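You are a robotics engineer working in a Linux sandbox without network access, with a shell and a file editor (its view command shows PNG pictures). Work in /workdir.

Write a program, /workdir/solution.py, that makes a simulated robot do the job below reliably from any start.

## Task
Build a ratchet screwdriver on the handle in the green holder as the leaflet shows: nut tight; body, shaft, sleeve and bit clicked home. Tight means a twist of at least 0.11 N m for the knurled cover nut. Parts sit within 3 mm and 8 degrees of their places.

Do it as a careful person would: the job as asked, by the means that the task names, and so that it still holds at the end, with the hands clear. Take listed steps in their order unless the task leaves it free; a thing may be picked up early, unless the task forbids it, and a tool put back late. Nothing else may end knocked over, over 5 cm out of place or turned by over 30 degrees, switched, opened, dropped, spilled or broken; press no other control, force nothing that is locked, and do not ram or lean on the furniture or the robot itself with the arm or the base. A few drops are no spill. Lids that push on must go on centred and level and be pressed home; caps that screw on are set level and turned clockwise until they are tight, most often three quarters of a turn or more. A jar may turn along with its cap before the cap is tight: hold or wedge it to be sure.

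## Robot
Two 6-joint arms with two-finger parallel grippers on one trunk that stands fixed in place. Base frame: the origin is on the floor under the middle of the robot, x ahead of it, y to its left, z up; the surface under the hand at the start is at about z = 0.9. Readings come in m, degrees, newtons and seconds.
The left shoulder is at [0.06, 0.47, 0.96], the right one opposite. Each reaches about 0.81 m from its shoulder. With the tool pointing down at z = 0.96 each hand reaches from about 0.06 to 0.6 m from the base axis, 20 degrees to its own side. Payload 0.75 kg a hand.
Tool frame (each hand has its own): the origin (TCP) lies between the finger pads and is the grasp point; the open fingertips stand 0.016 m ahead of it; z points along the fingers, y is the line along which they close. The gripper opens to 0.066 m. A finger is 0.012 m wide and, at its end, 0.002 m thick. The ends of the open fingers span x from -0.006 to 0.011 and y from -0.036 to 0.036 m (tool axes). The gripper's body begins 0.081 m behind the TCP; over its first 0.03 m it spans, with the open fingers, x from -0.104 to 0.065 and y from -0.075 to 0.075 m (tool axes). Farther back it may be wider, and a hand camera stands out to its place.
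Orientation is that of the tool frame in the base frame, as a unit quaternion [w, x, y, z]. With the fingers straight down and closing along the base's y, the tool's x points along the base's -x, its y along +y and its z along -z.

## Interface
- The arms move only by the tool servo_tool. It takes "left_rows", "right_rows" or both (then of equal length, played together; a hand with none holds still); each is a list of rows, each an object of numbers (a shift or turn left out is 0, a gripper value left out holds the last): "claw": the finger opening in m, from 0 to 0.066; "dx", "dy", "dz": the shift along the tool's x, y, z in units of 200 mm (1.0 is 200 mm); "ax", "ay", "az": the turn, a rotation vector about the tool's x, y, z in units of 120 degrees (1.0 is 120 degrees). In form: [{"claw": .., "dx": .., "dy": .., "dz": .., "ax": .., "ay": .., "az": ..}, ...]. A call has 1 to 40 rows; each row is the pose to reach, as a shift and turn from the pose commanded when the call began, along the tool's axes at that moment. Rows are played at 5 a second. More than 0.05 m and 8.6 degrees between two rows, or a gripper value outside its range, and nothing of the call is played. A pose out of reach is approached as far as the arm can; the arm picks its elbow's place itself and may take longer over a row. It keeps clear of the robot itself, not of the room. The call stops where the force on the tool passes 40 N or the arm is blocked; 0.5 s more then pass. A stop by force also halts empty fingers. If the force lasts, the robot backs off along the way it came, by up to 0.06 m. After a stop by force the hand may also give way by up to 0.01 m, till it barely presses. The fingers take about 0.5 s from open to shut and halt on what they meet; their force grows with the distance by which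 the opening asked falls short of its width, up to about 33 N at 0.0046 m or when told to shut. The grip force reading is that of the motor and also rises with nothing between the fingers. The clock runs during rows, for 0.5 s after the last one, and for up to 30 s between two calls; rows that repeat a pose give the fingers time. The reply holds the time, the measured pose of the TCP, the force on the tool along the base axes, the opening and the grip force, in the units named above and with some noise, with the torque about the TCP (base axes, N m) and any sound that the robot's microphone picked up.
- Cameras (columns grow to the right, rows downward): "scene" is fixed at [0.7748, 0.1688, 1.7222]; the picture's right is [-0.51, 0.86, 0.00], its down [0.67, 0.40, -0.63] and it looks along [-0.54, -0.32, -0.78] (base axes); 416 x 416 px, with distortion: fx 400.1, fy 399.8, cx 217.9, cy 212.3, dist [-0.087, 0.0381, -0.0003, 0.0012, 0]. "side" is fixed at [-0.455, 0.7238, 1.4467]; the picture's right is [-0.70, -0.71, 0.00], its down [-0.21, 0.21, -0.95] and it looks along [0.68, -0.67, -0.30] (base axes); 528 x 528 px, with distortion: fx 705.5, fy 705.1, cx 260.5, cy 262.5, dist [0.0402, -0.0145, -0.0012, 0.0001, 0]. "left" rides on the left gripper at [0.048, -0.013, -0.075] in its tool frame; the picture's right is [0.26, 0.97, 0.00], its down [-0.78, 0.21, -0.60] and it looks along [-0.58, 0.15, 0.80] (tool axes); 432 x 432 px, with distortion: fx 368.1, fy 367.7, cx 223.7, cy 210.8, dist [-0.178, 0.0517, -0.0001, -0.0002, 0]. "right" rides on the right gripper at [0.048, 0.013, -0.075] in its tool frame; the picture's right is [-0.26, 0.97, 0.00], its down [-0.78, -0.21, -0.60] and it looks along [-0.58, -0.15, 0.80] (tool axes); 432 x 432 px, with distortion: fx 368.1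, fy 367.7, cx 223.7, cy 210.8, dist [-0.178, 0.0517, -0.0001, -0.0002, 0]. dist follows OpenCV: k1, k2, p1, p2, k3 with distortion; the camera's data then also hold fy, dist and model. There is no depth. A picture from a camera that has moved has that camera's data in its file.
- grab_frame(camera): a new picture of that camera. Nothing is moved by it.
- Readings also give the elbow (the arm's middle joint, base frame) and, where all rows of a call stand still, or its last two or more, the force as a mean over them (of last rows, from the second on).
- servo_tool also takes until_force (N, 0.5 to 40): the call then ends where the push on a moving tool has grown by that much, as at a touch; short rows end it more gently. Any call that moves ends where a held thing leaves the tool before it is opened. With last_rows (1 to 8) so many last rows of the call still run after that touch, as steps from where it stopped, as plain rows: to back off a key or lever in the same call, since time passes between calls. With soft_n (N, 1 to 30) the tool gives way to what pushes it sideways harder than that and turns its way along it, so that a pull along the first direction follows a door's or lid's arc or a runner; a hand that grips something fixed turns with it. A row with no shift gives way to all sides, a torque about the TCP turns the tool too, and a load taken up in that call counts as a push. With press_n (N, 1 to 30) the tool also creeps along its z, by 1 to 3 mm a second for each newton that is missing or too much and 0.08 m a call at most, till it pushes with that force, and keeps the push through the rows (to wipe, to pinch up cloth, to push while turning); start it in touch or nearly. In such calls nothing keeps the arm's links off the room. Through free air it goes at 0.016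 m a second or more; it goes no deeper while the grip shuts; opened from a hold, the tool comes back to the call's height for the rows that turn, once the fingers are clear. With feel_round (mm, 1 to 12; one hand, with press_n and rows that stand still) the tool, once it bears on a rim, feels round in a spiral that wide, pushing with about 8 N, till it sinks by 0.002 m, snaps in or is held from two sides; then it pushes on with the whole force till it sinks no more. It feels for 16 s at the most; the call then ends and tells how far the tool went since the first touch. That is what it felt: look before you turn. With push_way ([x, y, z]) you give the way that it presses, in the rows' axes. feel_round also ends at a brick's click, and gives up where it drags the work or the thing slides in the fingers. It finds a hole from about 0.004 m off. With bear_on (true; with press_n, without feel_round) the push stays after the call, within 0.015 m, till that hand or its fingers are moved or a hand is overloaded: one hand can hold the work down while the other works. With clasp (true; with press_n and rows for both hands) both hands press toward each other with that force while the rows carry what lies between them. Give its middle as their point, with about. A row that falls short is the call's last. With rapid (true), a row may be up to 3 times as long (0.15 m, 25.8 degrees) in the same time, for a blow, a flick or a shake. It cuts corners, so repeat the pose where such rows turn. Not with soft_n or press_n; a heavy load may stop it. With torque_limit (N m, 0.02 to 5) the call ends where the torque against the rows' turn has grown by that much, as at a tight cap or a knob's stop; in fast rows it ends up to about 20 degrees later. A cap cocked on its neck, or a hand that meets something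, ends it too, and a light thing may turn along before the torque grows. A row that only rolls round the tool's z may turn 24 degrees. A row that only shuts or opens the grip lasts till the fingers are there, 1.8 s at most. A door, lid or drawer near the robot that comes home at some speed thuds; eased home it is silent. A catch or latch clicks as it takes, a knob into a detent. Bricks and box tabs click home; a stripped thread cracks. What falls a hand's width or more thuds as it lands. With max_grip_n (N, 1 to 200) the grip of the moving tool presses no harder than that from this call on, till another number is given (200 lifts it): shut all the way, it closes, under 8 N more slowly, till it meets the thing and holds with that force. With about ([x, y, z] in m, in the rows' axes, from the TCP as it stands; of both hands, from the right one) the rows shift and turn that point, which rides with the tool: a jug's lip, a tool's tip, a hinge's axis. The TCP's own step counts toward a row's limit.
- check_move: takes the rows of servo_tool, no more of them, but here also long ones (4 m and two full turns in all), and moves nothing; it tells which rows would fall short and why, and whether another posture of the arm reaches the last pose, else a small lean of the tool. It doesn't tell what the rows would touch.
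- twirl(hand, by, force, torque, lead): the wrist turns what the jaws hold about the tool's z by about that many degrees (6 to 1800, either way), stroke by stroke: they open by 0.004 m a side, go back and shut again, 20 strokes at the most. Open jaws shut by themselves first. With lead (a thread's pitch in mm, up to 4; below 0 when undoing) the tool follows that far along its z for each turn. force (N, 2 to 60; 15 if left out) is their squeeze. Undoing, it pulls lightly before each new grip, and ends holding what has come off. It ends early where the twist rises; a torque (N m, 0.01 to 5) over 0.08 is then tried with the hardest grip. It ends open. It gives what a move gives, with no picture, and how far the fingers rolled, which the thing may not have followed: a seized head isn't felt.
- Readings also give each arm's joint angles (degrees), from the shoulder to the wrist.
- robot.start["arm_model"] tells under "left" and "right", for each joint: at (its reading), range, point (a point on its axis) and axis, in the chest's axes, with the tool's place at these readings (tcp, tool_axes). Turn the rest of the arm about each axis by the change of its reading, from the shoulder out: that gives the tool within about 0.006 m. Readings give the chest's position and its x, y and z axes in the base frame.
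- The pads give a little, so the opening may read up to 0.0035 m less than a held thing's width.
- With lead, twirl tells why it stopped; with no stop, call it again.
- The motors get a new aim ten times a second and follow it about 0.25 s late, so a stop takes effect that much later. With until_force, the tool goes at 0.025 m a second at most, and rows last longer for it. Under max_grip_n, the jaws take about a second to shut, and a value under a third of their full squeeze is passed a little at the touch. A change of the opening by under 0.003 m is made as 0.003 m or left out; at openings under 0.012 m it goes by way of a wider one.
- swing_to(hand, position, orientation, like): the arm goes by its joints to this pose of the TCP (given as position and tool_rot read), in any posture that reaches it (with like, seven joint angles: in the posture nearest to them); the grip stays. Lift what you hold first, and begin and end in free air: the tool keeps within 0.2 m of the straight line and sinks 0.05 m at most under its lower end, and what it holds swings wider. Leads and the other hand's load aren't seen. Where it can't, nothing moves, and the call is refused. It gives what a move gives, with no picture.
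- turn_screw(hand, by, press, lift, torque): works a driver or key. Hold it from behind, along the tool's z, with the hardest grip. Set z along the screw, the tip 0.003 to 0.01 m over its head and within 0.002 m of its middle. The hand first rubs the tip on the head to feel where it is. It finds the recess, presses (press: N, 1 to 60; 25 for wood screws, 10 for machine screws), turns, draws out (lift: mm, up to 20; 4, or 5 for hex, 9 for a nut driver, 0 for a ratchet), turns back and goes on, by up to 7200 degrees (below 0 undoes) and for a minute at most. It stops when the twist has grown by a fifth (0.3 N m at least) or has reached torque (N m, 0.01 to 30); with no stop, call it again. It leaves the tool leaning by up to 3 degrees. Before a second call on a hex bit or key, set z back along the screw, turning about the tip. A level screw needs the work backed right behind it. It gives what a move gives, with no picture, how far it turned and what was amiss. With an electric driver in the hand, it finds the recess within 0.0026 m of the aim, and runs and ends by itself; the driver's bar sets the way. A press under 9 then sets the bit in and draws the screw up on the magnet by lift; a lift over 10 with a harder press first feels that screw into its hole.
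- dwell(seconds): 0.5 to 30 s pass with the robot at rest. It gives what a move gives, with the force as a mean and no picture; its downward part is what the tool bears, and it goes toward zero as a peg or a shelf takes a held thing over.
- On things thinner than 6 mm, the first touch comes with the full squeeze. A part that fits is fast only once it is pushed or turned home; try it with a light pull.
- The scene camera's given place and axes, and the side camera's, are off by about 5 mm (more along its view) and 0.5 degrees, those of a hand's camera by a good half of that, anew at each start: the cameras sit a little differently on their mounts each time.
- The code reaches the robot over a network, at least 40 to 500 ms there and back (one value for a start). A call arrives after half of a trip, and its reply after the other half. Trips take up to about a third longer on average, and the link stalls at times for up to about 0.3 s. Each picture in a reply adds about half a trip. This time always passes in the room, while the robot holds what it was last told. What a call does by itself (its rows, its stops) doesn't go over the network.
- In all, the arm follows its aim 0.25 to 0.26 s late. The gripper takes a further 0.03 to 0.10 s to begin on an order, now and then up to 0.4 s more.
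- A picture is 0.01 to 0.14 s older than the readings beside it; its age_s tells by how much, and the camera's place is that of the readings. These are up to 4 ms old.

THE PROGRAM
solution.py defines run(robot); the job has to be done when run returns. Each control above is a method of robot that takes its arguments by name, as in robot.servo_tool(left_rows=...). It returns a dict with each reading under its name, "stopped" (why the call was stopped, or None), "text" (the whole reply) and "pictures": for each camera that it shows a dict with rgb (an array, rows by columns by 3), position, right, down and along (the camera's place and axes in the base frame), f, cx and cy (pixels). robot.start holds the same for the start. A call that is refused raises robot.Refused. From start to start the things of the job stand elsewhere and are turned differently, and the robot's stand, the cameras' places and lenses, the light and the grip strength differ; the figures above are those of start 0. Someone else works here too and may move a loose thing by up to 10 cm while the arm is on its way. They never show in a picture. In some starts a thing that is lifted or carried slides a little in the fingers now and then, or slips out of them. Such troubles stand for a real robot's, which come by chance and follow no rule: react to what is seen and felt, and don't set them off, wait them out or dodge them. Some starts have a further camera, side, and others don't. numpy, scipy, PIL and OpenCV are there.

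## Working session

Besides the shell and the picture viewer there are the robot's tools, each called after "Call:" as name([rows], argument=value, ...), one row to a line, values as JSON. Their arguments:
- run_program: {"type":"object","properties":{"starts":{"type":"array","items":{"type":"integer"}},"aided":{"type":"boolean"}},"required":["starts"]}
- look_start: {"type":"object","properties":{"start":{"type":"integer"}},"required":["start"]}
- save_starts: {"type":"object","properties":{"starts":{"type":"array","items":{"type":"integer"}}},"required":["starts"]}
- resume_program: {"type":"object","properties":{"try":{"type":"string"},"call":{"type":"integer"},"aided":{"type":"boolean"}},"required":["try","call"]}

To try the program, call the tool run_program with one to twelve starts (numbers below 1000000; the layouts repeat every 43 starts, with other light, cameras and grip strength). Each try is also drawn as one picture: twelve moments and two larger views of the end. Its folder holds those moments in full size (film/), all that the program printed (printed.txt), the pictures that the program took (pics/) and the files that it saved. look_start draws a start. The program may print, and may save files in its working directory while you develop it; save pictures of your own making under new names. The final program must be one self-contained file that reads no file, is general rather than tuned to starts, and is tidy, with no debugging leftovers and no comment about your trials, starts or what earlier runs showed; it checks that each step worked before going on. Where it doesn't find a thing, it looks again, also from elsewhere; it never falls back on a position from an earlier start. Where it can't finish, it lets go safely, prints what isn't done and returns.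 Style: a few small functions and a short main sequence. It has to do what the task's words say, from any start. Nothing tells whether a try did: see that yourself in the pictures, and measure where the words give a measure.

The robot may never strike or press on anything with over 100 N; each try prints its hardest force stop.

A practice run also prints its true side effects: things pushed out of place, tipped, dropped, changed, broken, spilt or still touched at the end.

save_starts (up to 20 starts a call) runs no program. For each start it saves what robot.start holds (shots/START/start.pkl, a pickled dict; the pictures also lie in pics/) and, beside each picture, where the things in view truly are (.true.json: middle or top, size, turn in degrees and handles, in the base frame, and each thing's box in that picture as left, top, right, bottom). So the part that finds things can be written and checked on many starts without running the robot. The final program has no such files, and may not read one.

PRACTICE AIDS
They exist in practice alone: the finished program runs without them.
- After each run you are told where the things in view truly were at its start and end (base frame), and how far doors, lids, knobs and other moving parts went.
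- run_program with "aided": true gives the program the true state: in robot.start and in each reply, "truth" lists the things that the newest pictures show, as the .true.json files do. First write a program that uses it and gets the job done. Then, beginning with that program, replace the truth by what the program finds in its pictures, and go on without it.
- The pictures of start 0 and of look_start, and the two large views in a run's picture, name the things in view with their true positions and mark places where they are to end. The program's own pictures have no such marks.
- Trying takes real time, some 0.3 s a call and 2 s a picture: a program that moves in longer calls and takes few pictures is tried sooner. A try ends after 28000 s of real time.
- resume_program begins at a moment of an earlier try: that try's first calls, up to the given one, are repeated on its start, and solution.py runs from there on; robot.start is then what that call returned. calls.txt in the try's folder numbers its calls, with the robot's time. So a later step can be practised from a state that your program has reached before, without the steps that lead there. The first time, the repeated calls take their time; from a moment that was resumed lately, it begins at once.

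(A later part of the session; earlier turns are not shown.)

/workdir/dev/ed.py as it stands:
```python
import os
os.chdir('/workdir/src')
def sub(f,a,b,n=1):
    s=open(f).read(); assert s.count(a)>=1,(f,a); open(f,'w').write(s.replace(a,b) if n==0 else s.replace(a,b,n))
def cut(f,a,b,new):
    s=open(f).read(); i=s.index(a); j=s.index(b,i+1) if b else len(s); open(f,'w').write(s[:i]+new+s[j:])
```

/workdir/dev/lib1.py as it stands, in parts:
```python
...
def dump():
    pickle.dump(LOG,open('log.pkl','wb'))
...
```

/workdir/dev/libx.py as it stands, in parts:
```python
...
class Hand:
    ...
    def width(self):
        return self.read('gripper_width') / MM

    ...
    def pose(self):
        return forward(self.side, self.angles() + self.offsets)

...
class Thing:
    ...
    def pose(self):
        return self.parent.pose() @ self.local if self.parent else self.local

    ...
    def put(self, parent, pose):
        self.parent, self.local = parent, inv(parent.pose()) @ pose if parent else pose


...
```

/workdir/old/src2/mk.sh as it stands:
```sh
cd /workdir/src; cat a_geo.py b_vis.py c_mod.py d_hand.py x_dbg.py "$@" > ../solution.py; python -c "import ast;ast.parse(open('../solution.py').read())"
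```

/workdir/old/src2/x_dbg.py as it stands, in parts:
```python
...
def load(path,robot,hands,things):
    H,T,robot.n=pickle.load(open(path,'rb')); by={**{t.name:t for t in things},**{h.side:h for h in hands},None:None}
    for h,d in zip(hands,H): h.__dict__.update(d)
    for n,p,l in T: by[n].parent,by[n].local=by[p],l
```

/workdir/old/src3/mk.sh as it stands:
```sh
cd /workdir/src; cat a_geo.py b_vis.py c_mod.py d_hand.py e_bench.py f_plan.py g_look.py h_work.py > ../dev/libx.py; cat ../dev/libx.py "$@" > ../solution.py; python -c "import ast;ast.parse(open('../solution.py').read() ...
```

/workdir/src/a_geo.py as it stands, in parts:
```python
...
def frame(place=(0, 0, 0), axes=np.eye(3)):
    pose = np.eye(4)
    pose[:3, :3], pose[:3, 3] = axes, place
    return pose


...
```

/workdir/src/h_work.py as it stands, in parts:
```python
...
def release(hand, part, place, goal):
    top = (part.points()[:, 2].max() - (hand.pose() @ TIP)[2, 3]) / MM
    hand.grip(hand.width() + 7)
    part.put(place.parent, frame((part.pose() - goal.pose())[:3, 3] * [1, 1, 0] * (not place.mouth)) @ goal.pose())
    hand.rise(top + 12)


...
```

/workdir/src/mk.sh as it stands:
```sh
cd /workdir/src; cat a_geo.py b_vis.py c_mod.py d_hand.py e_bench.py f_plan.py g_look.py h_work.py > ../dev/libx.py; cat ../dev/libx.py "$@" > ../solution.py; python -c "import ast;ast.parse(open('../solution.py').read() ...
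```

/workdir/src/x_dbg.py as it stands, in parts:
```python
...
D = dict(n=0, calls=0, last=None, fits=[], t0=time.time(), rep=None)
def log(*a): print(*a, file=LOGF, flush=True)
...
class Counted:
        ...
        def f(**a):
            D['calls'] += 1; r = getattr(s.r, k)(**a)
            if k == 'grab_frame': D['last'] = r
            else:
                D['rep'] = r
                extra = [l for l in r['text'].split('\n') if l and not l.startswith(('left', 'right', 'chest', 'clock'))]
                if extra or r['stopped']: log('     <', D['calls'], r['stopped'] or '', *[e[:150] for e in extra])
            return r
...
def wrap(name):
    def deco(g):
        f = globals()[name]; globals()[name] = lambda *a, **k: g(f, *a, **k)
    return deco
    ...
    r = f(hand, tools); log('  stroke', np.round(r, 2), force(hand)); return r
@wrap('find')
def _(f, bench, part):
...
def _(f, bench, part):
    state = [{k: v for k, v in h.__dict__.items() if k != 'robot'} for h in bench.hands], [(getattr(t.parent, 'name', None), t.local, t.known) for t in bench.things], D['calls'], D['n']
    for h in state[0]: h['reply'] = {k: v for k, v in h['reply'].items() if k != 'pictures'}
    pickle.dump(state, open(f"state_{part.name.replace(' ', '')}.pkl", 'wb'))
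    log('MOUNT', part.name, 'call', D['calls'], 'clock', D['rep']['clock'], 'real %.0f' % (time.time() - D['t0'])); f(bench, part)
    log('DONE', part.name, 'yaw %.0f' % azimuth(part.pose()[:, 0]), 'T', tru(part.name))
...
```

View /workdir/v/a.png

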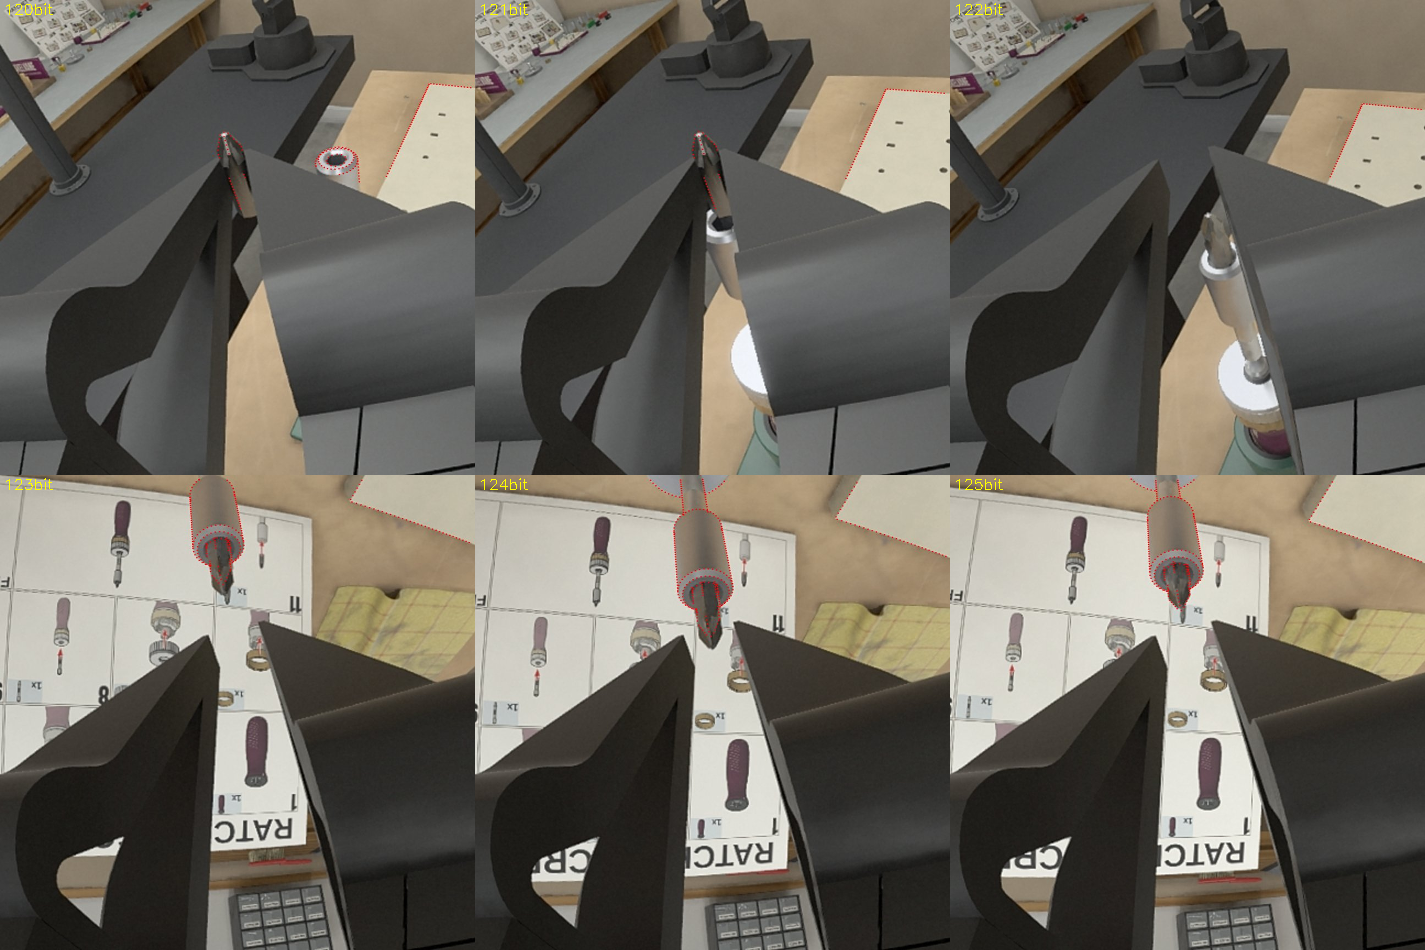

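```bash
cd /workdir/src; PYTHONPATH=../dev python - <<'E'
from ed import *
sub('h_work.py','''    part.put(place.parent, frame((part.pose() - goal.pose())[:3, 3] * [1, 1, 0] * (not place.mouth)) @ goal.pose())
''','''    kept = [0, 0, 0.6 * (part.kind.push is not None)] if place.mouth else [1, 1, 0]
    part.put(place.parent, frame((part.pose() - goal.pose())[:3, 3] * kept) @ goal.pose())
''')
sub('x_dbg.py',"""@wrap('find')""","""@wrap('recover')
def _(f, bench):
    log(' recover', [getattr(bench.load(h), 'name', None) for h in bench.hands], [round(h.width(), 1) for h in bench.hands]); f(bench)
@wrap('find')""")
sub('x_dbg.py',"""    pickle.dump(state, open(f"state_{part.name.replace(' ', '')}.pkl", 'wb'))
""","""    name = f"state_{part.name.replace(' ', '')}"; D[name] = D.get(name, -1) + 1; pickle.dump(state, open(name + str(D[name] or '') + '.pkl', 'wb'))
""")
E
sh mk.sh x_dbg.py
```

```text
(no output)
```

Call:
run_program(starts=[0,1,2,3,5,6,8,9,10,11,12,14], aided=true)

```text
start 0: the program ran to its end; ended at 1495 s after 684 calls; force stops 0; side effects: none; picture: runs/033_start0/film.png
truly, at the start (base frame, m): small bronze bush middle [0.365, 0.202, 0.931], turned -90.0 degrees; steel pawl middle [0.365, 0.157, 0.929], turned -90.0 degrees; steel pawl middle [0.365, 0.112, 0.929], turned -90.0 degrees; ratchet gear middle [0.425, 0.132, 0.932], turned -90.0 degrees; fluted selector collar middle [0.425, 0.034, 0.932], turned -90.0 degrees; rod magnet middle [0.365, 0.067, 0.928], turned -90.0 degrees; ratchet body middle [0.425, 0.192, 0.927], turned -90.0 degrees; knurled cover nut middle [0.425, -0.024, 0.934], turned -90.0 degrees; screwdriver shaft middle [0.425, 0.082, 0.95], turned -90.0 degrees; bit holder sleeve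 middle [0.365, 0.022, 0.94], turned -90.0 degrees; new cross-head bit middle [0.426, -0.101, 0.903], turned 69.0 degrees; deep nineteen millimetre socket middle [0.374, -0.581, 0.938], turned -99.0 degrees; beige parts board middle [0.395, 0.092, 0.912], turned -90.0 degrees; deep twenty-four millimetre socket middle [0.449, -0.581, 0.938], turned -79.0 degrees; short twelve millimetre socket middle [0.313, -0.639, 0.919], turned -96.0 degrees; short twenty-two millimetre socket middle [0.385, -0.638, 0.919], turned -98.0 degrees
truly, at the end (base frame, m): small bronze bush middle [0.373, -0.17, 1.025], turned -118.0 degrees; steel pawl middle [0.373, -0.16, 1.033], turned 91.0 degrees; steel pawl middle [0.373, -0.18, 1.033], turned 89.0 degrees; ratchet gear middle [0.373, -0.17, 1.038], turned -92.0 degrees; fluted selector collar middle [0.373, -0.17, 1.026], turned -92.0 degrees; rod magnet middle [0.373, -0.17, 1.113], turned -125.0 degrees; ratchet body middle [0.373, -0.17, 1.017], turned -90.0 degrees; knurled cover nut middle [0.373, -0.17, 1.042], turned -91.0 degrees; screwdriver shaft middle [0.372, -0.17, 1.078], turned -92.0 degrees; bit holder sleeve middle [0.372, -0.17, 1.118], turned -90.0 degrees; new cross-head bit middle [0.372, -0.17, 1.132], turned -150.0 degrees; deep nineteen millimetre socket middle [0.374, -0.581, 0.938], turned -99.0 degrees; short twelve millimetre socket middle [0.313, -0.639, 0.919], turned -96.0 degrees; deep twenty-four millimetre socket middle [0.449, -0.581, 0.938], turned -79.0 degrees; short twenty-two millimetre socket middle [0.385, -0.638, 0.919], turned -98.0 degrees; deep seventeen millimetre socket middle [0.452, -0.639, 0.938], turned -78.0 degrees

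start 1: the program ran to its end; ended at 1612 s after 717 calls; force stops 0; side effects: none; picture: runs/033_start1/film.png
truly, at the start (base frame, m): small bronze bush middle [0.366, 0.147, 0.931], turned -74.0 degrees; steel pawl middle [0.379, 0.104, 0.929], turned -74.0 degrees; steel pawl middle [0.392, 0.061, 0.929], turned -74.0 degrees; ratchet gear middle [0.443, 0.097, 0.932], turned -74.0 degrees; fluted selector collar middle [0.471, 0.003, 0.932], turned -74.0 degrees; ratchet body middle [0.426, 0.154, 0.927], turned -74.0 degrees; knurled cover nut middle [0.488, -0.053, 0.934], turned -74.0 degrees; screwdriver shaft middle [0.458, 0.049, 0.95], turned -74.0 degrees; bit holder sleeve middle [0.417, -0.026, 0.94], turned -74.0 degrees; new cross-head bit middle [0.395, -0.152, 0.903], turned 97.0 degrees; bare screwdriver handle middle [0.423, -0.22, 0.962], turned -90.0 degrees; beige parts board middle [0.426, 0.05, 0.912], turned -74.0 degrees; screwdriver leaflet middle [0.64, -0.25, 1.033], turned -90.0 degrees
truly, at the end (base frame, m): small bronze bush middle [0.423, -0.22, 1.025], turned -151.0 degrees; steel pawl middle [0.423, -0.21, 1.033], turned 89.0 degrees; steel pawl middle [0.423, -0.23, 1.033], turned -88.0 degrees; ratchet gear middle [0.423, -0.221, 1.038], turned -90.0 degrees; fluted selector collar middle [0.423, -0.22, 1.026], turned -91.0 degrees; rod magnet middle [0.423, -0.221, 1.113], turned -122.0 degrees; ratchet body middle [0.423, -0.22, 1.017], turned -91.0 degrees; knurled cover nut middle [0.423, -0.22, 1.042], turned -92.0 degrees; screwdriver shaft middle [0.423, -0.221, 1.078], turned -90.0 degrees; bit holder sleeve middle [0.423, -0.221, 1.118], turned -88.0 degrees; new cross-head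 bit middle [0.423, -0.22, 1.132], turned 91.0 degrees; deep nineteen millimetre socket middle [0.424, -0.631, 0.938], turned -99.0 degrees; bare screwdriver handle middle [0.423, -0.22, 0.962], turned -91.0 degrees; short twelve millimetre socket middle [0.363, -0.689, 0.919], turned -96.0 degrees; deep twenty-four millimetre socket middle [0.499, -0.631, 0.938], turned -79.0 degrees; short twenty-two millimetre socket middle [0.435, -0.688, 0.919], turned -98.0 degrees
the fingers have missed the bit

start 2: the program crashed; ended at 770 s after 240 calls; force stops 0; side effects: none; picture: runs/033_start2/film.png
truly, at the start (base frame, m): small bronze bush middle [0.387, 0.071, 0.931], turned -83.0 degrees; steel pawl middle [0.392, 0.026, 0.929], turned -83.0 degrees; steel pawl middle [0.397, -0.019, 0.929], turned -83.0 degrees; ratchet gear middle [0.455, 0.008, 0.932], turned -83.0 degrees; fluted selector collar middle [0.466, -0.089, 0.932], turned -83.0 degrees; rod magnet middle [0.403, -0.063, 0.928], turned -83.0 degrees; ratchet body middle [0.448, 0.068, 0.927], turned -83.0 degrees; knurled cover nut middle [0.473, -0.147, 0.934], turned -83.0 degrees; screwdriver shaft middle [0.46, -0.042, 0.95], turned -83.0 degrees; bit holder sleeve middle [0.408, -0.108, 0.94], turned -83.0 degrees; new cross-head bit middle [0.484, -0.278, 0.903], turned 162.0 degrees; bare screwdriver handle middle [0.423, -0.32, 0.962], turned -90.0 degrees; beige parts board middle [0.43, -0.035, 0.912], turned -83.0 degrees
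truly, at the end (base frame, m): small bronze bush middle [0.387, 0.071, 0.931], turned -83.0 degrees; steel pawl middle [0.392, 0.026, 0.929], turned -83.0 degrees; steel pawl middle [0.397, -0.019, 0.929], turned -83.0 degrees; ratchet gear middle [0.455, 0.008, 0.932], turned -83.0 degrees; fluted selector collar middle [0.466, -0.089, 0.932], turned -83.0 degrees; rod magnet middle [0.403, -0.063, 0.928], turned -83.0 degrees; ratchet body middle [0.525, -0.303, 0.917], turned 109.0 degrees; knurled cover nut middle [0.473, -0.147, 0.934], turned -83.0 degrees; screwdriver shaft middle [0.46, -0.042, 0.95], turned -83.0 degrees; bit holder sleeve middle [0.408, -0.108, 0.94], turned -83.0 degrees; new cross-head bit middle [0.484, -0.278, 0.903], turned 162.0 degrees; bare screwdriver handle middle [0.423, -0.32, 0.962], turned -90.0 degrees; beige parts board middle [0.43, -0.035, 0.912], turned -83.0 degrees; screwdriver leaflet middle [0.64, -0.35, 1.033], turned -90.0 degrees
^^^^^^^^
  File "solution.py", line 1546, in _
    try: f(Counted(robot))
         ~^^^^^^^^^^^^^^^^
  File "solution.py", line 1432, in run
    persist(bench, mount, left[0])
    ~~~~~~~^^^^^^^^^^^^^^^^^^^^^^^
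  File "solution.py", line 1385, in persist
    return job(bench, *arguments)
  File "solution.py", line 1476, in <lambda>
    f = globals()[name]; globals()[name] = lambda *a, **k: g(f, *a, **k)
                                                           ~^^^^^^^^^^^^
  File "solution.py", line 1528, in _
    log('MOUNT', part.name, 'call', D['calls'], 'clock', D['rep']['clock'], 'real %.0f' % (time.time() - D['t0'])); f(bench, part)
                                                                                                                    ~^^^^^^^^^^^^^
  File "solution.py", line 1394, in mount
    find(bench, part)
    ~~~~^^^^^^^^^^^^^
  File "solution.py", line 1476, in <lambda>
    f = globals()[name]; globals()[name] = lambda *a, **k: g(f, *a, **k)
                                                           ~^^^^^^^^^^^^
  File "solution.py", line 1522, in _
    log(' find', part.name); f(bench, part); log(' found', part.pose()[:3, 3].round(3), 'T', tru(part.name))
                             ~^^^^^^^^^^^^^
  File "solution.py", line 1171, in find
    score, pose, seen = glance(bench, part, hand, spots)
                        ~~~~~~^^^^^^^^^^^^^^^^^^^^^^^^^^
  File "solution.py", line 1119, in glance
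    for speck in specks(picture, inv(camera), spots[seen & (bench.off_holes(spots) > 6)], size):
                 ~~~~~~^^^^^^^^^^^^^^^^^^^^^^^^^^^^^^^^^^^^^^^^^^^^^^^^^^^^^^^^^^^^^^^^^^^^^^^^
  File "solution.py", line 393, in specks
    rates, found = picture.stands_out(inner, outer), []
                   ~~~~~~~~~~~~~~~~~~^^^^^^^^^^^^^^
  File "solution.py", line 279, in stands_out
    colours = [np.ma.array(np.log(self.colours(pixels)), mask=mask) for pixels, mask in zip((inner, outer), hidden)]
                                  ~~~~~~~~~~~~^^^^^^^^
  File "solution.py", line 241, in colours
    return cv2.remap(self.smooth, pixels[..., 0], pixels[..., 1], cv2.INTER_LINEAR, borderMode=cv2.BORDER_REPLICATE)
           ~~~~~~~~~^^^^^^^^^^^^^^^^^^^^^^^^^^^^^^^^^^^^^^^^^^^^^^^^^^^^^^^^^^^^^^^^^^^^^^^^^^^^^^^^^^^^^^^^^^^^^^^^
cv2.error: OpenCV(4.12.0) /io/opencv/modules/imgproc/src/imgwarp.cpp:1713: error: (-215:Assertion failed) dst.cols < SHRT_MAX && dst.rows < SHRT_MAX && src.cols < SHRT_MAX && src.rows < SHRT_MAX in function 'remap'

start 3: the program ran to its end; ended at 1690 s after 589 calls; force stops 1, the hardest at 40 N; side effects: none; picture: runs/033_start3/film.png
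truly, at the start (base frame, m): small bronze bush middle [0.332, 0.205, 0.931], turned -90.0 degrees; steel pawl middle [0.332, 0.16, 0.929], turned -90.0 degrees; steel pawl middle [0.332, 0.115, 0.929], turned -90.0 degrees; ratchet gear middle [0.392, 0.136, 0.932], turned -90.0 degrees; fluted selector collar middle [0.392, 0.038, 0.932], turned -90.0 degrees; rod magnet middle [0.332, 0.07, 0.928], turned -90.0 degrees; ratchet body middle [0.392, 0.196, 0.927], turned -90.0 degrees; knurled cover nut middle [0.392, -0.02, 0.934], turned -90.0 degrees; screwdriver shaft middle [0.392, 0.086, 0.95], turned -90.0 degrees; bit holder sleeve middle [0.332, 0.025, 0.94], turned -90.0 degrees; new cross-head bit middle [0.356, -0.079, 0.903], turned -97.0 degrees; bare screwdriver handle middle [0.373, -0.17, 0.962], turned -90.0 degrees; beige parts board middle [0.362, 0.095, 0.912], turned -90.0 degrees; screwdriver leaflet middle [0.571, -0.199, 1.033], turned -86.0 degrees
truly, at the end (base frame, m): small bronze bush middle [0.375, -0.169, 1.025], turned -119.0 degrees; steel pawl middle [0.376, -0.158, 1.033], turned 90.0 degrees; steel pawl middle [0.375, -0.178, 1.033], turned 92.0 degrees; ratchet gear middle [0.285, -0.089, 0.907], turned -29.0 degrees; fluted selector collar middle [0.331, -0.726, 0.919], turned 83.0 degrees; rod magnet middle [0.332, 0.07, 0.928], turned -90.0 degrees; ratchet body middle [0.375, -0.169, 1.017], turned -90.0 degrees; knurled cover nut middle [0.392, -0.021, 0.934], turned -90.0 degrees; screwdriver shaft middle [0.392, 0.085, 0.95], turned -90.0 degrees; bit holder sleeve middle [0.332, 0.025, 0.94], turned -90.0 degrees; new cross-head bit middle [0.356, -0.079, 0.903], turned -97.0 degrees; deep nineteen millimetre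 socket middle [0.374, -0.581, 0.938], turned -99.0 degrees; short twelve millimetre socket middle [0.313, -0.639, 0.919], turned -96.0 degrees; deep twenty-four millimetre socket middle [0.449, -0.581, 0.938], turned -79.0 degrees; short twenty-two millimetre socket middle [0.385, -0.638, 0.919], turned -98.0 degrees; deep seventeen millimetre socket middle [0.452, -0.639, 0.938], turned -78.0 degrees
stopped in row 4 (right hand): the held thing left the tool; the commanded pose is now the measured one
stopped in row 6 (right hand): the force on the tool passed its limit at 40 N (the readings are from after the stop); the commanded pose is now the measured one
the collar is not to be seen
the collar is not to be seen
the collar is not to be seen
the collar is not to be seen
Not done: collar, nut, shaft, magnet, sleeve, bit

start 5: the program ran to its end; ended at 2598 s after 1160 calls; force stops 2, the hardest at 42 N; side effects: none; picture: runs/033_start5/film.png
truly, at the start (base frame, m): small bronze bush middle [0.361, 0.263, 0.931], turned -92.0 degrees; steel pawl middle [0.359, 0.218, 0.929], turned -92.0 degrees; steel pawl middle [0.357, 0.173, 0.929], turned -92.0 degrees; ratchet gear middle [0.418, 0.19, 0.932], turned -92.0 degrees; fluted selector collar middle [0.414, 0.093, 0.932], turned -92.0 degrees; rod magnet middle [0.356, 0.128, 0.928], turned -92.0 degrees; ratchet body middle [0.42, 0.25, 0.927], turned -92.0 degrees; knurled cover nut middle [0.412, 0.035, 0.934], turned -92.0 degrees; screwdriver shaft middle [0.416, 0.14, 0.95], turned -92.0 degrees; bit holder sleeve middle [0.354, 0.083, 0.94], turned -92.0 degrees; new cross-head bit middle [0.478, -0.034, 0.903], turned 95.0 degrees; deep nineteen millimetre socket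 middle [0.424, -0.531, 0.938], turned -99.0 degrees; beige parts board middle [0.387, 0.152, 0.912], turned -92.0 degrees; short twelve millimetre socket middle [0.363, -0.589, 0.919], turned -96.0 degrees; short twenty-two millimetre socket middle [0.435, -0.588, 0.919], turned -98.0 degrees; short nineteen millimetre socket middle [0.363, -0.65, 0.919], turned -94.0 degrees
truly, at the end (base frame, m): small bronze bush middle [0.421, -0.121, 1.025], turned -121.0 degrees; steel pawl middle [0.42, -0.111, 1.033], turned 90.0 degrees; steel pawl middle [0.42, -0.131, 1.033], turned 90.0 degrees; ratchet gear middle [0.42, -0.121, 1.038], turned -99.0 degrees; fluted selector collar middle [0.42, -0.121, 1.026], turned -93.0 degrees; rod magnet middle [0.417, -0.122, 1.113], turned -131.0 degrees; ratchet body middle [0.421, -0.121, 1.017], turned -90.0 degrees; knurled cover nut middle [0.42, -0.121, 1.042], turned -120.0 degrees; screwdriver shaft middle [0.419, -0.122, 1.079], turned -99.0 degrees; bit holder sleeve middle [0.418, -0.122, 1.118], turned -99.0 degrees; new cross-head bit middle [0.429, -0.061, 0.903], turned 82.0 degrees; deep nineteen millimetre socket middle [0.424, -0.531, 0.938], turned -99.0 degrees; short twelve millimetre socket middle [0.363, -0.589, 0.919], turned -96.0 degrees; short twenty-two millimetre socket middle [0.435, -0.588, 0.919], turned -98.0 degrees; short nineteen millimetre socket middle [0.363, -0.65, 0.919], turned -94.0 degrees; deep twenty-four millimetre socket middle [0.499, -0.531, 0.938], turned -79.0 degrees
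the bit is not to be seen
the fingers have missed the bit
stopped in row 8 (right hand): the force on the tool passed its limit at 40 N (the readings are from after the stop); the commanded pose is now the measured one
stopped in row 6 (right hand): the force on the tool passed its limit at 42 N (the readings are from after the stop); the commanded pose is now the measured one
the bit is not where it was
the bit is not where it was
the bit is not where it was
the bit is not where it was
Not done: bit

start 6: the program crashed; ended at 1879 s after 764 calls; force stops 0; side effects: none; picture: runs/033_start6/film.png
truly, at the start (base frame, m): small bronze bush middle [0.4, 0.18, 0.931], turned -94.0 degrees; steel pawl middle [0.397, 0.135, 0.929], turned -94.0 degrees; steel pawl middle [0.394, 0.09, 0.929], turned -94.0 degrees; ratchet gear middle [0.455, 0.105, 0.932], turned -94.0 degrees; fluted selector collar middle [0.448, 0.008, 0.932], turned -94.0 degrees; rod magnet middle [0.39, 0.045, 0.928], turned -94.0 degrees; ratchet body middle [0.459, 0.165, 0.927], turned -94.0 degrees; knurled cover nut middle [0.444, -0.05, 0.934], turned -94.0 degrees; screwdriver shaft middle [0.451, 0.055, 0.95], turned -94.0 degrees; bit holder sleeve middle [0.387, 0.0, 0.94], turned -94.0 degrees; new cross-head bit middle [0.514, -0.12, 0.903], turned 6.0 degrees; bare screwdriver handle middle [0.423, -0.22, 0.962], turned -90.0 degrees; beige parts board middle [0.422, 0.068, 0.912], turned -94.0 degrees; screwdriver leaflet middle [0.637, -0.268, 1.033], turned -90.0 degrees
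truly, at the end (base frame, m): small bronze bush middle [0.423, -0.22, 1.025], turned -55.0 degrees; steel pawl middle [0.424, -0.21, 1.033], turned 90.0 degrees; steel pawl middle [0.424, -0.23, 1.033], turned 90.0 degrees; ratchet gear middle [0.423, -0.22, 1.038], turned -83.0 degrees; fluted selector collar middle [0.423, -0.22, 1.026], turned -90.0 degrees; rod magnet middle [0.389, 0.046, 0.928], turned -94.0 degrees; ratchet body middle [0.423, -0.22, 1.017], turned -90.0 degrees; knurled cover nut middle [0.45, -0.022, 0.934], turned 144.0 degrees; screwdriver shaft middle [0.45, 0.056, 0.95], turned -94.0 degrees; bit holder sleeve middle [0.385, 0.002, 0.94], turned -94.0 degrees; new cross-head bit middle [0.34, -0.149, 0.903], turned -50.0 degrees; beige parts board middle [0.421, 0.068, 0.912], turned -94.0 degrees; yellow rag middle [0.73, 0.11, 0.903], its own corners [[0.585, 0.215, 0.902], [0.62, -0.022, 0.904], [0.873, 0.007, 0.901], [0.841, 0.251, 0.903]], 95% lying open; deep nineteen millimetre socket middle [0.424, -0.631, 0.938], turned -99.0 degrees; bare screwdriver handle middle [0.423, -0.22, 0.962], turned -90.0 degrees; short twelve millimetre socket middle [0.363, -0.689, 0.919], turned -96.0 degrees
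^^^^^^^^
  File "solution.py", line 1546, in _
    try: f(Counted(robot))
         ~^^^^^^^^^^^^^^^^
  File "solution.py", line 1432, in run
    persist(bench, mount, left[0])
    ~~~~~~~^^^^^^^^^^^^^^^^^^^^^^^
  File "solution.py", line 1385, in persist
    return job(bench, *arguments)
  File "solution.py", line 1476, in <lambda>
    f = globals()[name]; globals()[name] = lambda *a, **k: g(f, *a, **k)
                                                           ~^^^^^^^^^^^^
  File "solution.py", line 1528, in _
    log('MOUNT', part.name, 'call', D['calls'], 'clock', D['rep']['clock'], 'real %.0f' % (time.time() - D['t0'])); f(bench, part)
                                                                                                                    ~^^^^^^^^^^^^^
  File "solution.py", line 1394, in mount
    find(bench, part)
    ~~~~^^^^^^^^^^^^^
  File "solution.py", line 1476, in <lambda>
    f = globals()[name]; globals()[name] = lambda *a, **k: g(f, *a, **k)
                                                           ~^^^^^^^^^^^^
  File "solution.py", line 1522, in _
    log(' find', part.name); f(bench, part); log(' found', part.pose()[:3, 3].round(3), 'T', tru(part.name))
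                             ~^^^^^^^^^^^^^
  File "solution.py", line 1171, in find
    score, pose, seen = glance(bench, part, hand, spots)
                        ~~~~~~^^^^^^^^^^^^^^^^^^^^^^^^^^
  File "solution.py", line 1119, in glance
    for speck in specks(picture, inv(camera), spots[seen & (bench.off_holes(spots) > 6)], size):
                 ~~~~~~^^^^^^^^^^^^^^^^^^^^^^^^^^^^^^^^^^^^^^^^^^^^^^^^^^^^^^^^^^^^^^^^^^^^^^^^
  File "solution.py", line 393, in specks
    rates, found = picture.stands_out(inner, outer), []
                   ~~~~~~~~~~~~~~~~~~^^^^^^^^^^^^^^
  File "solution.py", line 279, in stands_out
    colours = [np.ma.array(np.log(self.colours(pixels)), mask=mask) for pixels, mask in zip((inner, outer), hidden)]
                                  ~~~~~~~~~~~~^^^^^^^^
  File "solution.py", line 241, in colours
    return cv2.remap(self.smooth, pixels[..., 0], pixels[..., 1], cv2.INTER_LINEAR, borderMode=cv2.BORDER_REPLICATE)
           ~~~~~~~~~^^^^^^^^^^^^^^^^^^^^^^^^^^^^^^^^^^^^^^^^^^^^^^^^^^^^^^^^^^^^^^^^^^^^^^^^^^^^^^^^^^^^^^^^^^^^^^^^
cv2.error: OpenCV(4.12.0) /io/opencv/modules/imgproc/src/imgwarp.cpp:1713: error: (-215:Assertion failed) dst.cols < SHRT_MAX && dst.rows < SHRT_MAX && src.cols < SHRT_MAX && src.rows < SHRT_MAX in function 'remap'

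start 8: the program ran to its end; ended at 1738 s after 756 calls; force stops 0; side effects: rs shaft is still touched; picture: runs/033_start8/film.png
truly, at the start (base frame, m): small bronze bush middle [0.41, 0.228, 0.931], turned -87.0 degrees; steel pawl middle [0.412, 0.183, 0.929], turned -87.0 degrees; steel pawl middle [0.415, 0.138, 0.929], turned -87.0 degrees; ratchet gear middle [0.474, 0.162, 0.932], turned -87.0 degrees; fluted selector collar middle [0.479, 0.064, 0.932], turned -87.0 degrees; rod magnet middle [0.418, 0.093, 0.928], turned -87.0 degrees; ratchet body middle [0.47, 0.222, 0.927], turned -87.0 degrees; knurled cover nut middle [0.483, 0.006, 0.934], turned -87.0 degrees; screwdriver shaft middle [0.477, 0.112, 0.95], turned -87.0 degrees; bit holder sleeve middle [0.42, 0.049, 0.94], turned -87.0 degrees; new cross-head bit middle [0.409, -0.1, 0.903], turned 61.0 degrees; deep nineteen millimetre socket middle [0.424, -0.581, 0.938], turned -99.0 degrees; short twelve millimetre socket middle [0.363, -0.639, 0.919], turned -96.0 degrees; beige parts board middle [0.446, 0.12, 0.912], turned -87.0 degrees; deep twenty-four millimetre socket middle [0.499, -0.581, 0.938], turned -79.0 degrees; short twenty-two millimetre socket middle [0.435, -0.638, 0.919], turned -98.0 degrees
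truly, at the end (base frame, m): small bronze bush middle [0.423, -0.17, 1.025], turned -96.0 degrees; steel pawl middle [0.424, -0.16, 1.033], turned 85.0 degrees; steel pawl middle [0.423, -0.18, 1.033], turned 86.0 degrees; ratchet gear middle [0.423, -0.17, 1.038], turned -93.0 degrees; fluted selector collar middle [0.423, -0.17, 1.026], turned -94.0 degrees; rod magnet middle [0.418, 0.093, 0.928], turned -87.0 degrees; ratchet body middle [0.423, -0.17, 1.017], turned -94.0 degrees; knurled cover nut middle [0.423, -0.17, 1.042], turned -95.0 degrees; screwdriver shaft middle [0.254, 0.451, 1.155], turned -66.0 degrees; bit holder sleeve middle [0.42, 0.049, 0.94], turned -87.0 degrees; new cross-head bit middle [0.409, -0.1, 0.903], turned 61.0 degrees; deep nineteen millimetre socket middle [0.424, -0.581, 0.938], turned -99.0 degrees; short twelve millimetre socket middle [0.363, -0.639, 0.919], turned -96.0 degrees; deep twenty-four millimetre socket middle [0.499, -0.581, 0.938], turned -79.0 degrees; short twenty-two millimetre socket middle [0.435, -0.638, 0.919], turned -98.0 degrees; short nineteen millimetre socket middle [0.363, -0.7, 0.919], turned -94.0 degrees
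the shaft does not go in
it found no way there; nothing moved
it found no way there; nothing moved
there is no room to put the shaft down
there is no room to put the shaft down
there is no room to put the shaft down
Not done: shaft, magnet, sleeve, bit
there is no room to put the shaft down
there is no room to put the shaft down
there is no room to put the shaft down
there is no room to put the shaft down
there is no room to put the shaft down
there is no room to put the shaft down

start 9: the program crashed; ended at 49 s after 16 calls; force stops 0; side effects: none; picture: runs/033_start9/film.png
truly, at the start (base frame, m): small bronze bush middle [0.413, 0.188, 0.931], turned -97.0 degrees; steel pawl middle [0.407, 0.143, 0.929], turned -97.0 degrees; steel pawl middle [0.401, 0.099, 0.929], turned -97.0 degrees; ratchet gear middle [0.463, 0.111, 0.932], turned -97.0 degrees; fluted selector collar middle [0.45, 0.014, 0.932], turned -97.0 degrees; rod magnet middle [0.395, 0.054, 0.928], turned -97.0 degrees; ratchet body middle [0.471, 0.17, 0.927], turned -97.0 degrees; knurled cover nut middle [0.443, -0.044, 0.934], turned -97.0 degrees; screwdriver shaft middle [0.457, 0.061, 0.95], turned -97.0 degrees; bit holder sleeve middle [0.389, 0.009, 0.94], turned -97.0 degrees; new cross-head bit middle [0.371, -0.192, 0.903], turned 93.0 degrees; bare screwdriver handle middle [0.423, -0.22, 0.962], turned -90.0 degrees; beige parts board middle [0.428, 0.075, 0.912], turned -97.0 degrees; screwdriver leaflet middle [0.634, -0.262, 1.033], turned -91.0 degrees
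truly, at the end (base frame, m): small bronze bush middle [0.413, 0.188, 0.931], turned -97.0 degrees; steel pawl middle [0.407, 0.143, 0.929], turned -97.0 degrees; steel pawl middle [0.401, 0.099, 0.929], turned -97.0 degrees; ratchet gear middle [0.463, 0.111, 0.932], turned -97.0 degrees; fluted selector collar middle [0.45, 0.014, 0.932], turned -97.0 degrees; rod magnet middle [0.395, 0.054, 0.928], turned -97.0 degrees; ratchet body middle [0.471, 0.17, 0.927], turned -97.0 degrees; knurled cover nut middle [0.443, -0.044, 0.934], turned -97.0 degrees; screwdriver shaft middle [0.457, 0.061, 0.95], turned -97.0 degrees; bit holder sleeve middle [0.389, 0.009, 0.94], turned -97.0 degrees; new cross-head bit middle [0.371, -0.192, 0.903], turned 93.0 degrees; bare screwdriver handle middle [0.423, -0.22, 0.962], turned -90.0 degrees; beige parts board middle [0.428, 0.075, 0.912], turned -97.0 degrees; screwdriver leaflet middle [0.634, -0.262, 1.033], turned -91.0 degrees
Traceback (most recent call last):
  File "solution.py", line 1476, in <lambda>
    f = globals()[name]; globals()[name] = lambda *a, **k: g(f, *a, **k)
                                                           ~^^^^^^^^^^^^
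  File "solution.py", line 1546, in _
    try: f(Counted(robot))
         ~^^^^^^^^^^^^^^^^
  File "solution.py", line 1429, in run
    persist(bench, fetch_early, left[-1])
    ~~~~~~~^^^^^^^^^^^^^^^^^^^^^^^^^^^^^^
  File "solution.py", line 1385, in persist
    return job(bench, *arguments)
  File "solution.py", line 1407, in fetch_early
    find(bench, part)
    ~~~~^^^^^^^^^^^^^
  File "solution.py", line 1476, in <lambda>
    f = globals()[name]; globals()[name] = lambda *a, **k: g(f, *a, **k)
                                                           ~^^^^^^^^^^^^
  File "solution.py", line 1522, in _
    log(' find', part.name); f(bench, part); log(' found', part.pose()[:3, 3].round(3), 'T', tru(part.name))
                             ~^^^^^^^^^^^^^
  File "solution.py", line 1171, in find
    score, pose, seen = glance(bench, part, hand, spots)
                        ~~~~~~^^^^^^^^^^^^^^^^^^^^^^^^^^
  File "solution.py", line 1119, in glance
    for speck in specks(picture, inv(camera), spots[seen & (bench.off_holes(spots) > 6)], size):
                 ~~~~~~^^^^^^^^^^^^^^^^^^^^^^^^^^^^^^^^^^^^^^^^^^^^^^^^^^^^^^^^^^^^^^^^^^^^^^^^
  File "solution.py", line 393, in specks
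    rates, found = picture.stands_out(inner, outer), []
                   ~~~~~~~~~~~~~~~~~~^^^^^^^^^^^^^^
  File "solution.py", line 279, in stands_out
    colours = [np.ma.array(np.log(self.colours(pixels)), mask=mask) for pixels, mask in zip((inner, outer), hidden)]
                                  ~~~~~~~~~~~~^^^^^^^^
  File "solution.py", line 241, in colours
    return cv2.remap(self.smooth, pixels[..., 0], pixels[..., 1], cv2.INTER_LINEAR, borderMode=cv2.BORDER_REPLICATE)
           ~~~~~~~~~^^^^^^^^^^^^^^^^^^^^^^^^^^^^^^^^^^^^^^^^^^^^^^^^^^^^^^^^^^^^^^^^^^^^^^^^^^^^^^^^^^^^^^^^^^^^^^^^
cv2.error: OpenCV(4.12.0) /io/opencv/modules/imgproc/src/imgwarp.cpp:1713: error: (-215:Assertion failed) dst.cols < SHRT_MAX && dst.rows < SHRT_MAX && src.cols < SHRT_MAX && src.rows < SHRT_MAX in function 'remap'

start 10: the program ran to its end; ended at 999 s after 299 calls; force stops 0; side effects: none; picture: runs/033_start10/film.png
truly, at the start (base frame, m): small bronze bush middle [0.378, 0.283, 0.931], turned -90.0 degrees; steel pawl middle [0.378, 0.238, 0.929], turned -90.0 degrees; steel pawl middle [0.378, 0.193, 0.929], turned -90.0 degrees; ratchet gear middle [0.438, 0.213, 0.932], turned -90.0 degrees; fluted selector collar middle [0.437, 0.115, 0.932], turned -90.0 degrees; rod magnet middle [0.377, 0.148, 0.928], turned -90.0 degrees; ratchet body middle [0.438, 0.273, 0.927], turned -90.0 degrees; knurled cover nut middle [0.437, 0.057, 0.934], turned -90.0 degrees; screwdriver shaft middle [0.438, 0.163, 0.95], turned -90.0 degrees; bit holder sleeve middle [0.377, 0.103, 0.94], turned -90.0 degrees; new cross-head bit middle [0.479, 0.138, 0.903], turned 179.0 degrees; deep nineteen millimetre socket middle [0.424, -0.531, 0.938],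 turned -99.0 degrees; short twelve millimetre socket middle [0.363, -0.589, 0.919], turned -96.0 degrees; beige parts board middle [0.408, 0.173, 0.912], turned -90.0 degrees; short twenty-two millimetre socket middle [0.435, -0.588, 0.919], turned -98.0 degrees; short nineteen millimetre socket middle [0.363, -0.65, 0.919], turned -94.0 degrees
truly, at the end (base frame, m): small bronze bush middle [0.378, 0.283, 0.931], turned -90.0 degrees; steel pawl middle [0.378, 0.238, 0.929], turned -90.0 degrees; steel pawl middle [0.378, 0.193, 0.929], turned -90.0 degrees; ratchet gear middle [0.438, 0.213, 0.932], turned -90.0 degrees; fluted selector collar middle [0.437, 0.115, 0.932], turned -90.0 degrees; rod magnet middle [0.377, 0.148, 0.928], turned -90.0 degrees; ratchet body middle [0.438, 0.273, 0.927], turned -90.0 degrees; knurled cover nut middle [0.437, 0.057, 0.934], turned -90.0 degrees; screwdriver shaft middle [0.438, 0.163, 0.95], turned -90.0 degrees; bit holder sleeve middle [0.377, 0.103, 0.94], turned -90.0 degrees; new cross-head bit middle [0.479, 0.138, 0.903], turned 179.0 degrees; deep nineteen millimetre socket middle [0.424, -0.531, 0.938], turned -99.0 degrees; short twelve millimetre socket middle [0.363, -0.589, 0.919], turned -96.0 degrees; short twenty-two millimetre socket middle [0.435, -0.588, 0.919], turned -98.0 degrees; short nineteen millimetre socket middle [0.363, -0.65, 0.919], turned -94.0 degrees; deep twenty-four millimetre socket middle [0.499, -0.531, 0.938], turned -79.0 degrees
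the parts board is not to be seen
the parts board is not to be seen
the parts board is not to be seen
the parts board is not to be seen
the parts board is not to be seen
the parts board is not to be seen
Not done: body, bush, pawl 1, pawl 2, gear, collar, nut, shaft, magnet, sleeve, bit

start 11: the program ran to its end; ended at 1828 s after 790 calls; force stops 0; side effects: none; picture: runs/033_start11/film.png
truly, at the start (base frame, m): small bronze bush middle [0.39, 0.162, 0.931], turned -90.0 degrees; steel pawl middle [0.39, 0.117, 0.929], turned -90.0 degrees; steel pawl middle [0.39, 0.072, 0.929], turned -90.0 degrees; ratchet gear middle [0.45, 0.092, 0.932], turned -90.0 degrees; fluted selector collar middle [0.449, -0.006, 0.932], turned -90.0 degrees; rod magnet middle [0.39, 0.027, 0.928], turned -90.0 degrees; ratchet body middle [0.45, 0.152, 0.927], turned -90.0 degrees; knurled cover nut middle [0.449, -0.064, 0.934], turned -90.0 degrees; screwdriver shaft middle [0.45, 0.042, 0.95], turned -90.0 degrees; bit holder sleeve middle [0.389, -0.018, 0.94], turned -90.0 degrees; new cross-head bit middle [0.466, -0.156, 0.903], turned 138.0 degrees; bare screwdriver handle middle [0.423, -0.22, 0.962], turned -90.0 degrees; beige parts board middle [0.42, 0.052, 0.912], turned -90.0 degrees; screwdriver leaflet middle [0.622, -0.247, 1.033], turned -91.0 degrees
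truly, at the end (base frame, m): small bronze bush middle [0.423, -0.221, 1.025], turned -120.0 degrees; steel pawl middle [0.423, -0.21, 1.033], turned 89.0 degrees; steel pawl middle [0.423, -0.23, 1.033], turned 89.0 degrees; ratchet gear middle [0.423, -0.221, 1.038], turned -94.0 degrees; fluted selector collar middle [0.423, -0.22, 1.026], turned -90.0 degrees; rod magnet middle [0.423, -0.22, 1.113], turned -127.0 degrees; ratchet body middle [0.423, -0.22, 1.017], turned -91.0 degrees; knurled cover nut middle [0.423, -0.22, 1.042], turned -150.0 degrees; screwdriver shaft middle [0.423, -0.221, 1.078], turned -94.0 degrees; bit holder sleeve middle [0.423, -0.221, 1.118], turned -92.0 degrees; new cross-head bit middle [0.512, -0.434, 0.903], turned 1.0 degrees; deep nineteen millimetre socket middle [0.424, -0.631, 0.938], turned -99.0 degrees; bare screwdriver handle middle [0.423, -0.22, 0.962], turned -91.0 degrees; short twelve millimetre socket middle [0.363, -0.689, 0.919], turned -96.0 degrees; deep twenty-four millimetre socket middle [0.499, -0.631, 0.938], turned -79.0 degrees; short twenty-two millimetre socket middle [0.435, -0.688, 0.919], turned -98.0 degrees
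the fingers have missed the bit
the bit is not where it was
the bit is not where it was
the hands find no way to take the bit to its place
the hands find no way to take the bit to its place
the hands find no way to take the bit to its place
the hands find no way to take the bit to its place
Not done: bit

start 12: the program crashed; ended at 2378 s after 995 calls; force stops 0; side effects: none; picture: runs/033_start12/film.png
truly, at the start (base frame, m): small bronze bush middle [0.407, 0.189, 0.931], turned -102.0 degrees; steel pawl middle [0.398, 0.145, 0.929], turned -102.0 degrees; steel pawl middle [0.388, 0.101, 0.929], turned -102.0 degrees; ratchet gear middle [0.451, 0.108, 0.932], turned -102.0 degrees; fluted selector collar middle [0.43, 0.012, 0.932], turned -102.0 degrees; rod magnet middle [0.379, 0.057, 0.928], turned -102.0 degrees; ratchet body middle [0.464, 0.167, 0.927], turned -102.0 degrees; knurled cover nut middle [0.418, -0.044, 0.934], turned -102.0 degrees; screwdriver shaft middle [0.44, 0.059, 0.95], turned -102.0 degrees; bit holder sleeve middle [0.369, 0.013, 0.94], turned -102.0 degrees; new cross-head bit middle [0.346, -0.105, 0.903], turned -152.0 degrees; bare screwdriver handle middle [0.423, -0.22, 0.962], turned -90.0 degrees; beige parts board middle [0.413, 0.075, 0.912], turned -102.0 degrees
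truly, at the end (base frame, m): small bronze bush middle [0.423, -0.22, 1.025], turned -59.0 degrees; steel pawl middle [0.423, -0.21, 1.033], turned 88.0 degrees; steel pawl middle [0.423, -0.23, 1.033], turned 88.0 degrees; ratchet gear middle [0.423, -0.22, 1.038], turned -92.0 degrees; fluted selector collar middle [0.423, -0.22, 1.026], turned -93.0 degrees; rod magnet middle [0.423, -0.219, 1.113], turned -125.0 degrees; ratchet body middle [0.423, -0.22, 1.017], turned -91.0 degrees; knurled cover nut middle [0.423, -0.22, 1.042], turned -122.0 degrees; screwdriver shaft middle [0.423, -0.22, 1.078], turned -92.0 degrees; bit holder sleeve middle [0.423, -0.22, 1.118], turned -151.0 degrees; new cross-head bit middle [0.569, -0.021, 0.903], turned -24.0 degrees; bare screwdriver handle middle [0.423, -0.22, 0.962], turned -91.0 degrees; beige parts board middle [0.413, 0.075, 0.912], turned -102.0 degrees; screwdriver leaflet middle [0.63, -0.324, 1.033], turned -90.0 degrees
^^^^^^^^
  File "solution.py", line 1546, in _
    try: f(Counted(robot))
         ~^^^^^^^^^^^^^^^^
  File "solution.py", line 1432, in run
    persist(bench, mount, left[0])
    ~~~~~~~^^^^^^^^^^^^^^^^^^^^^^^
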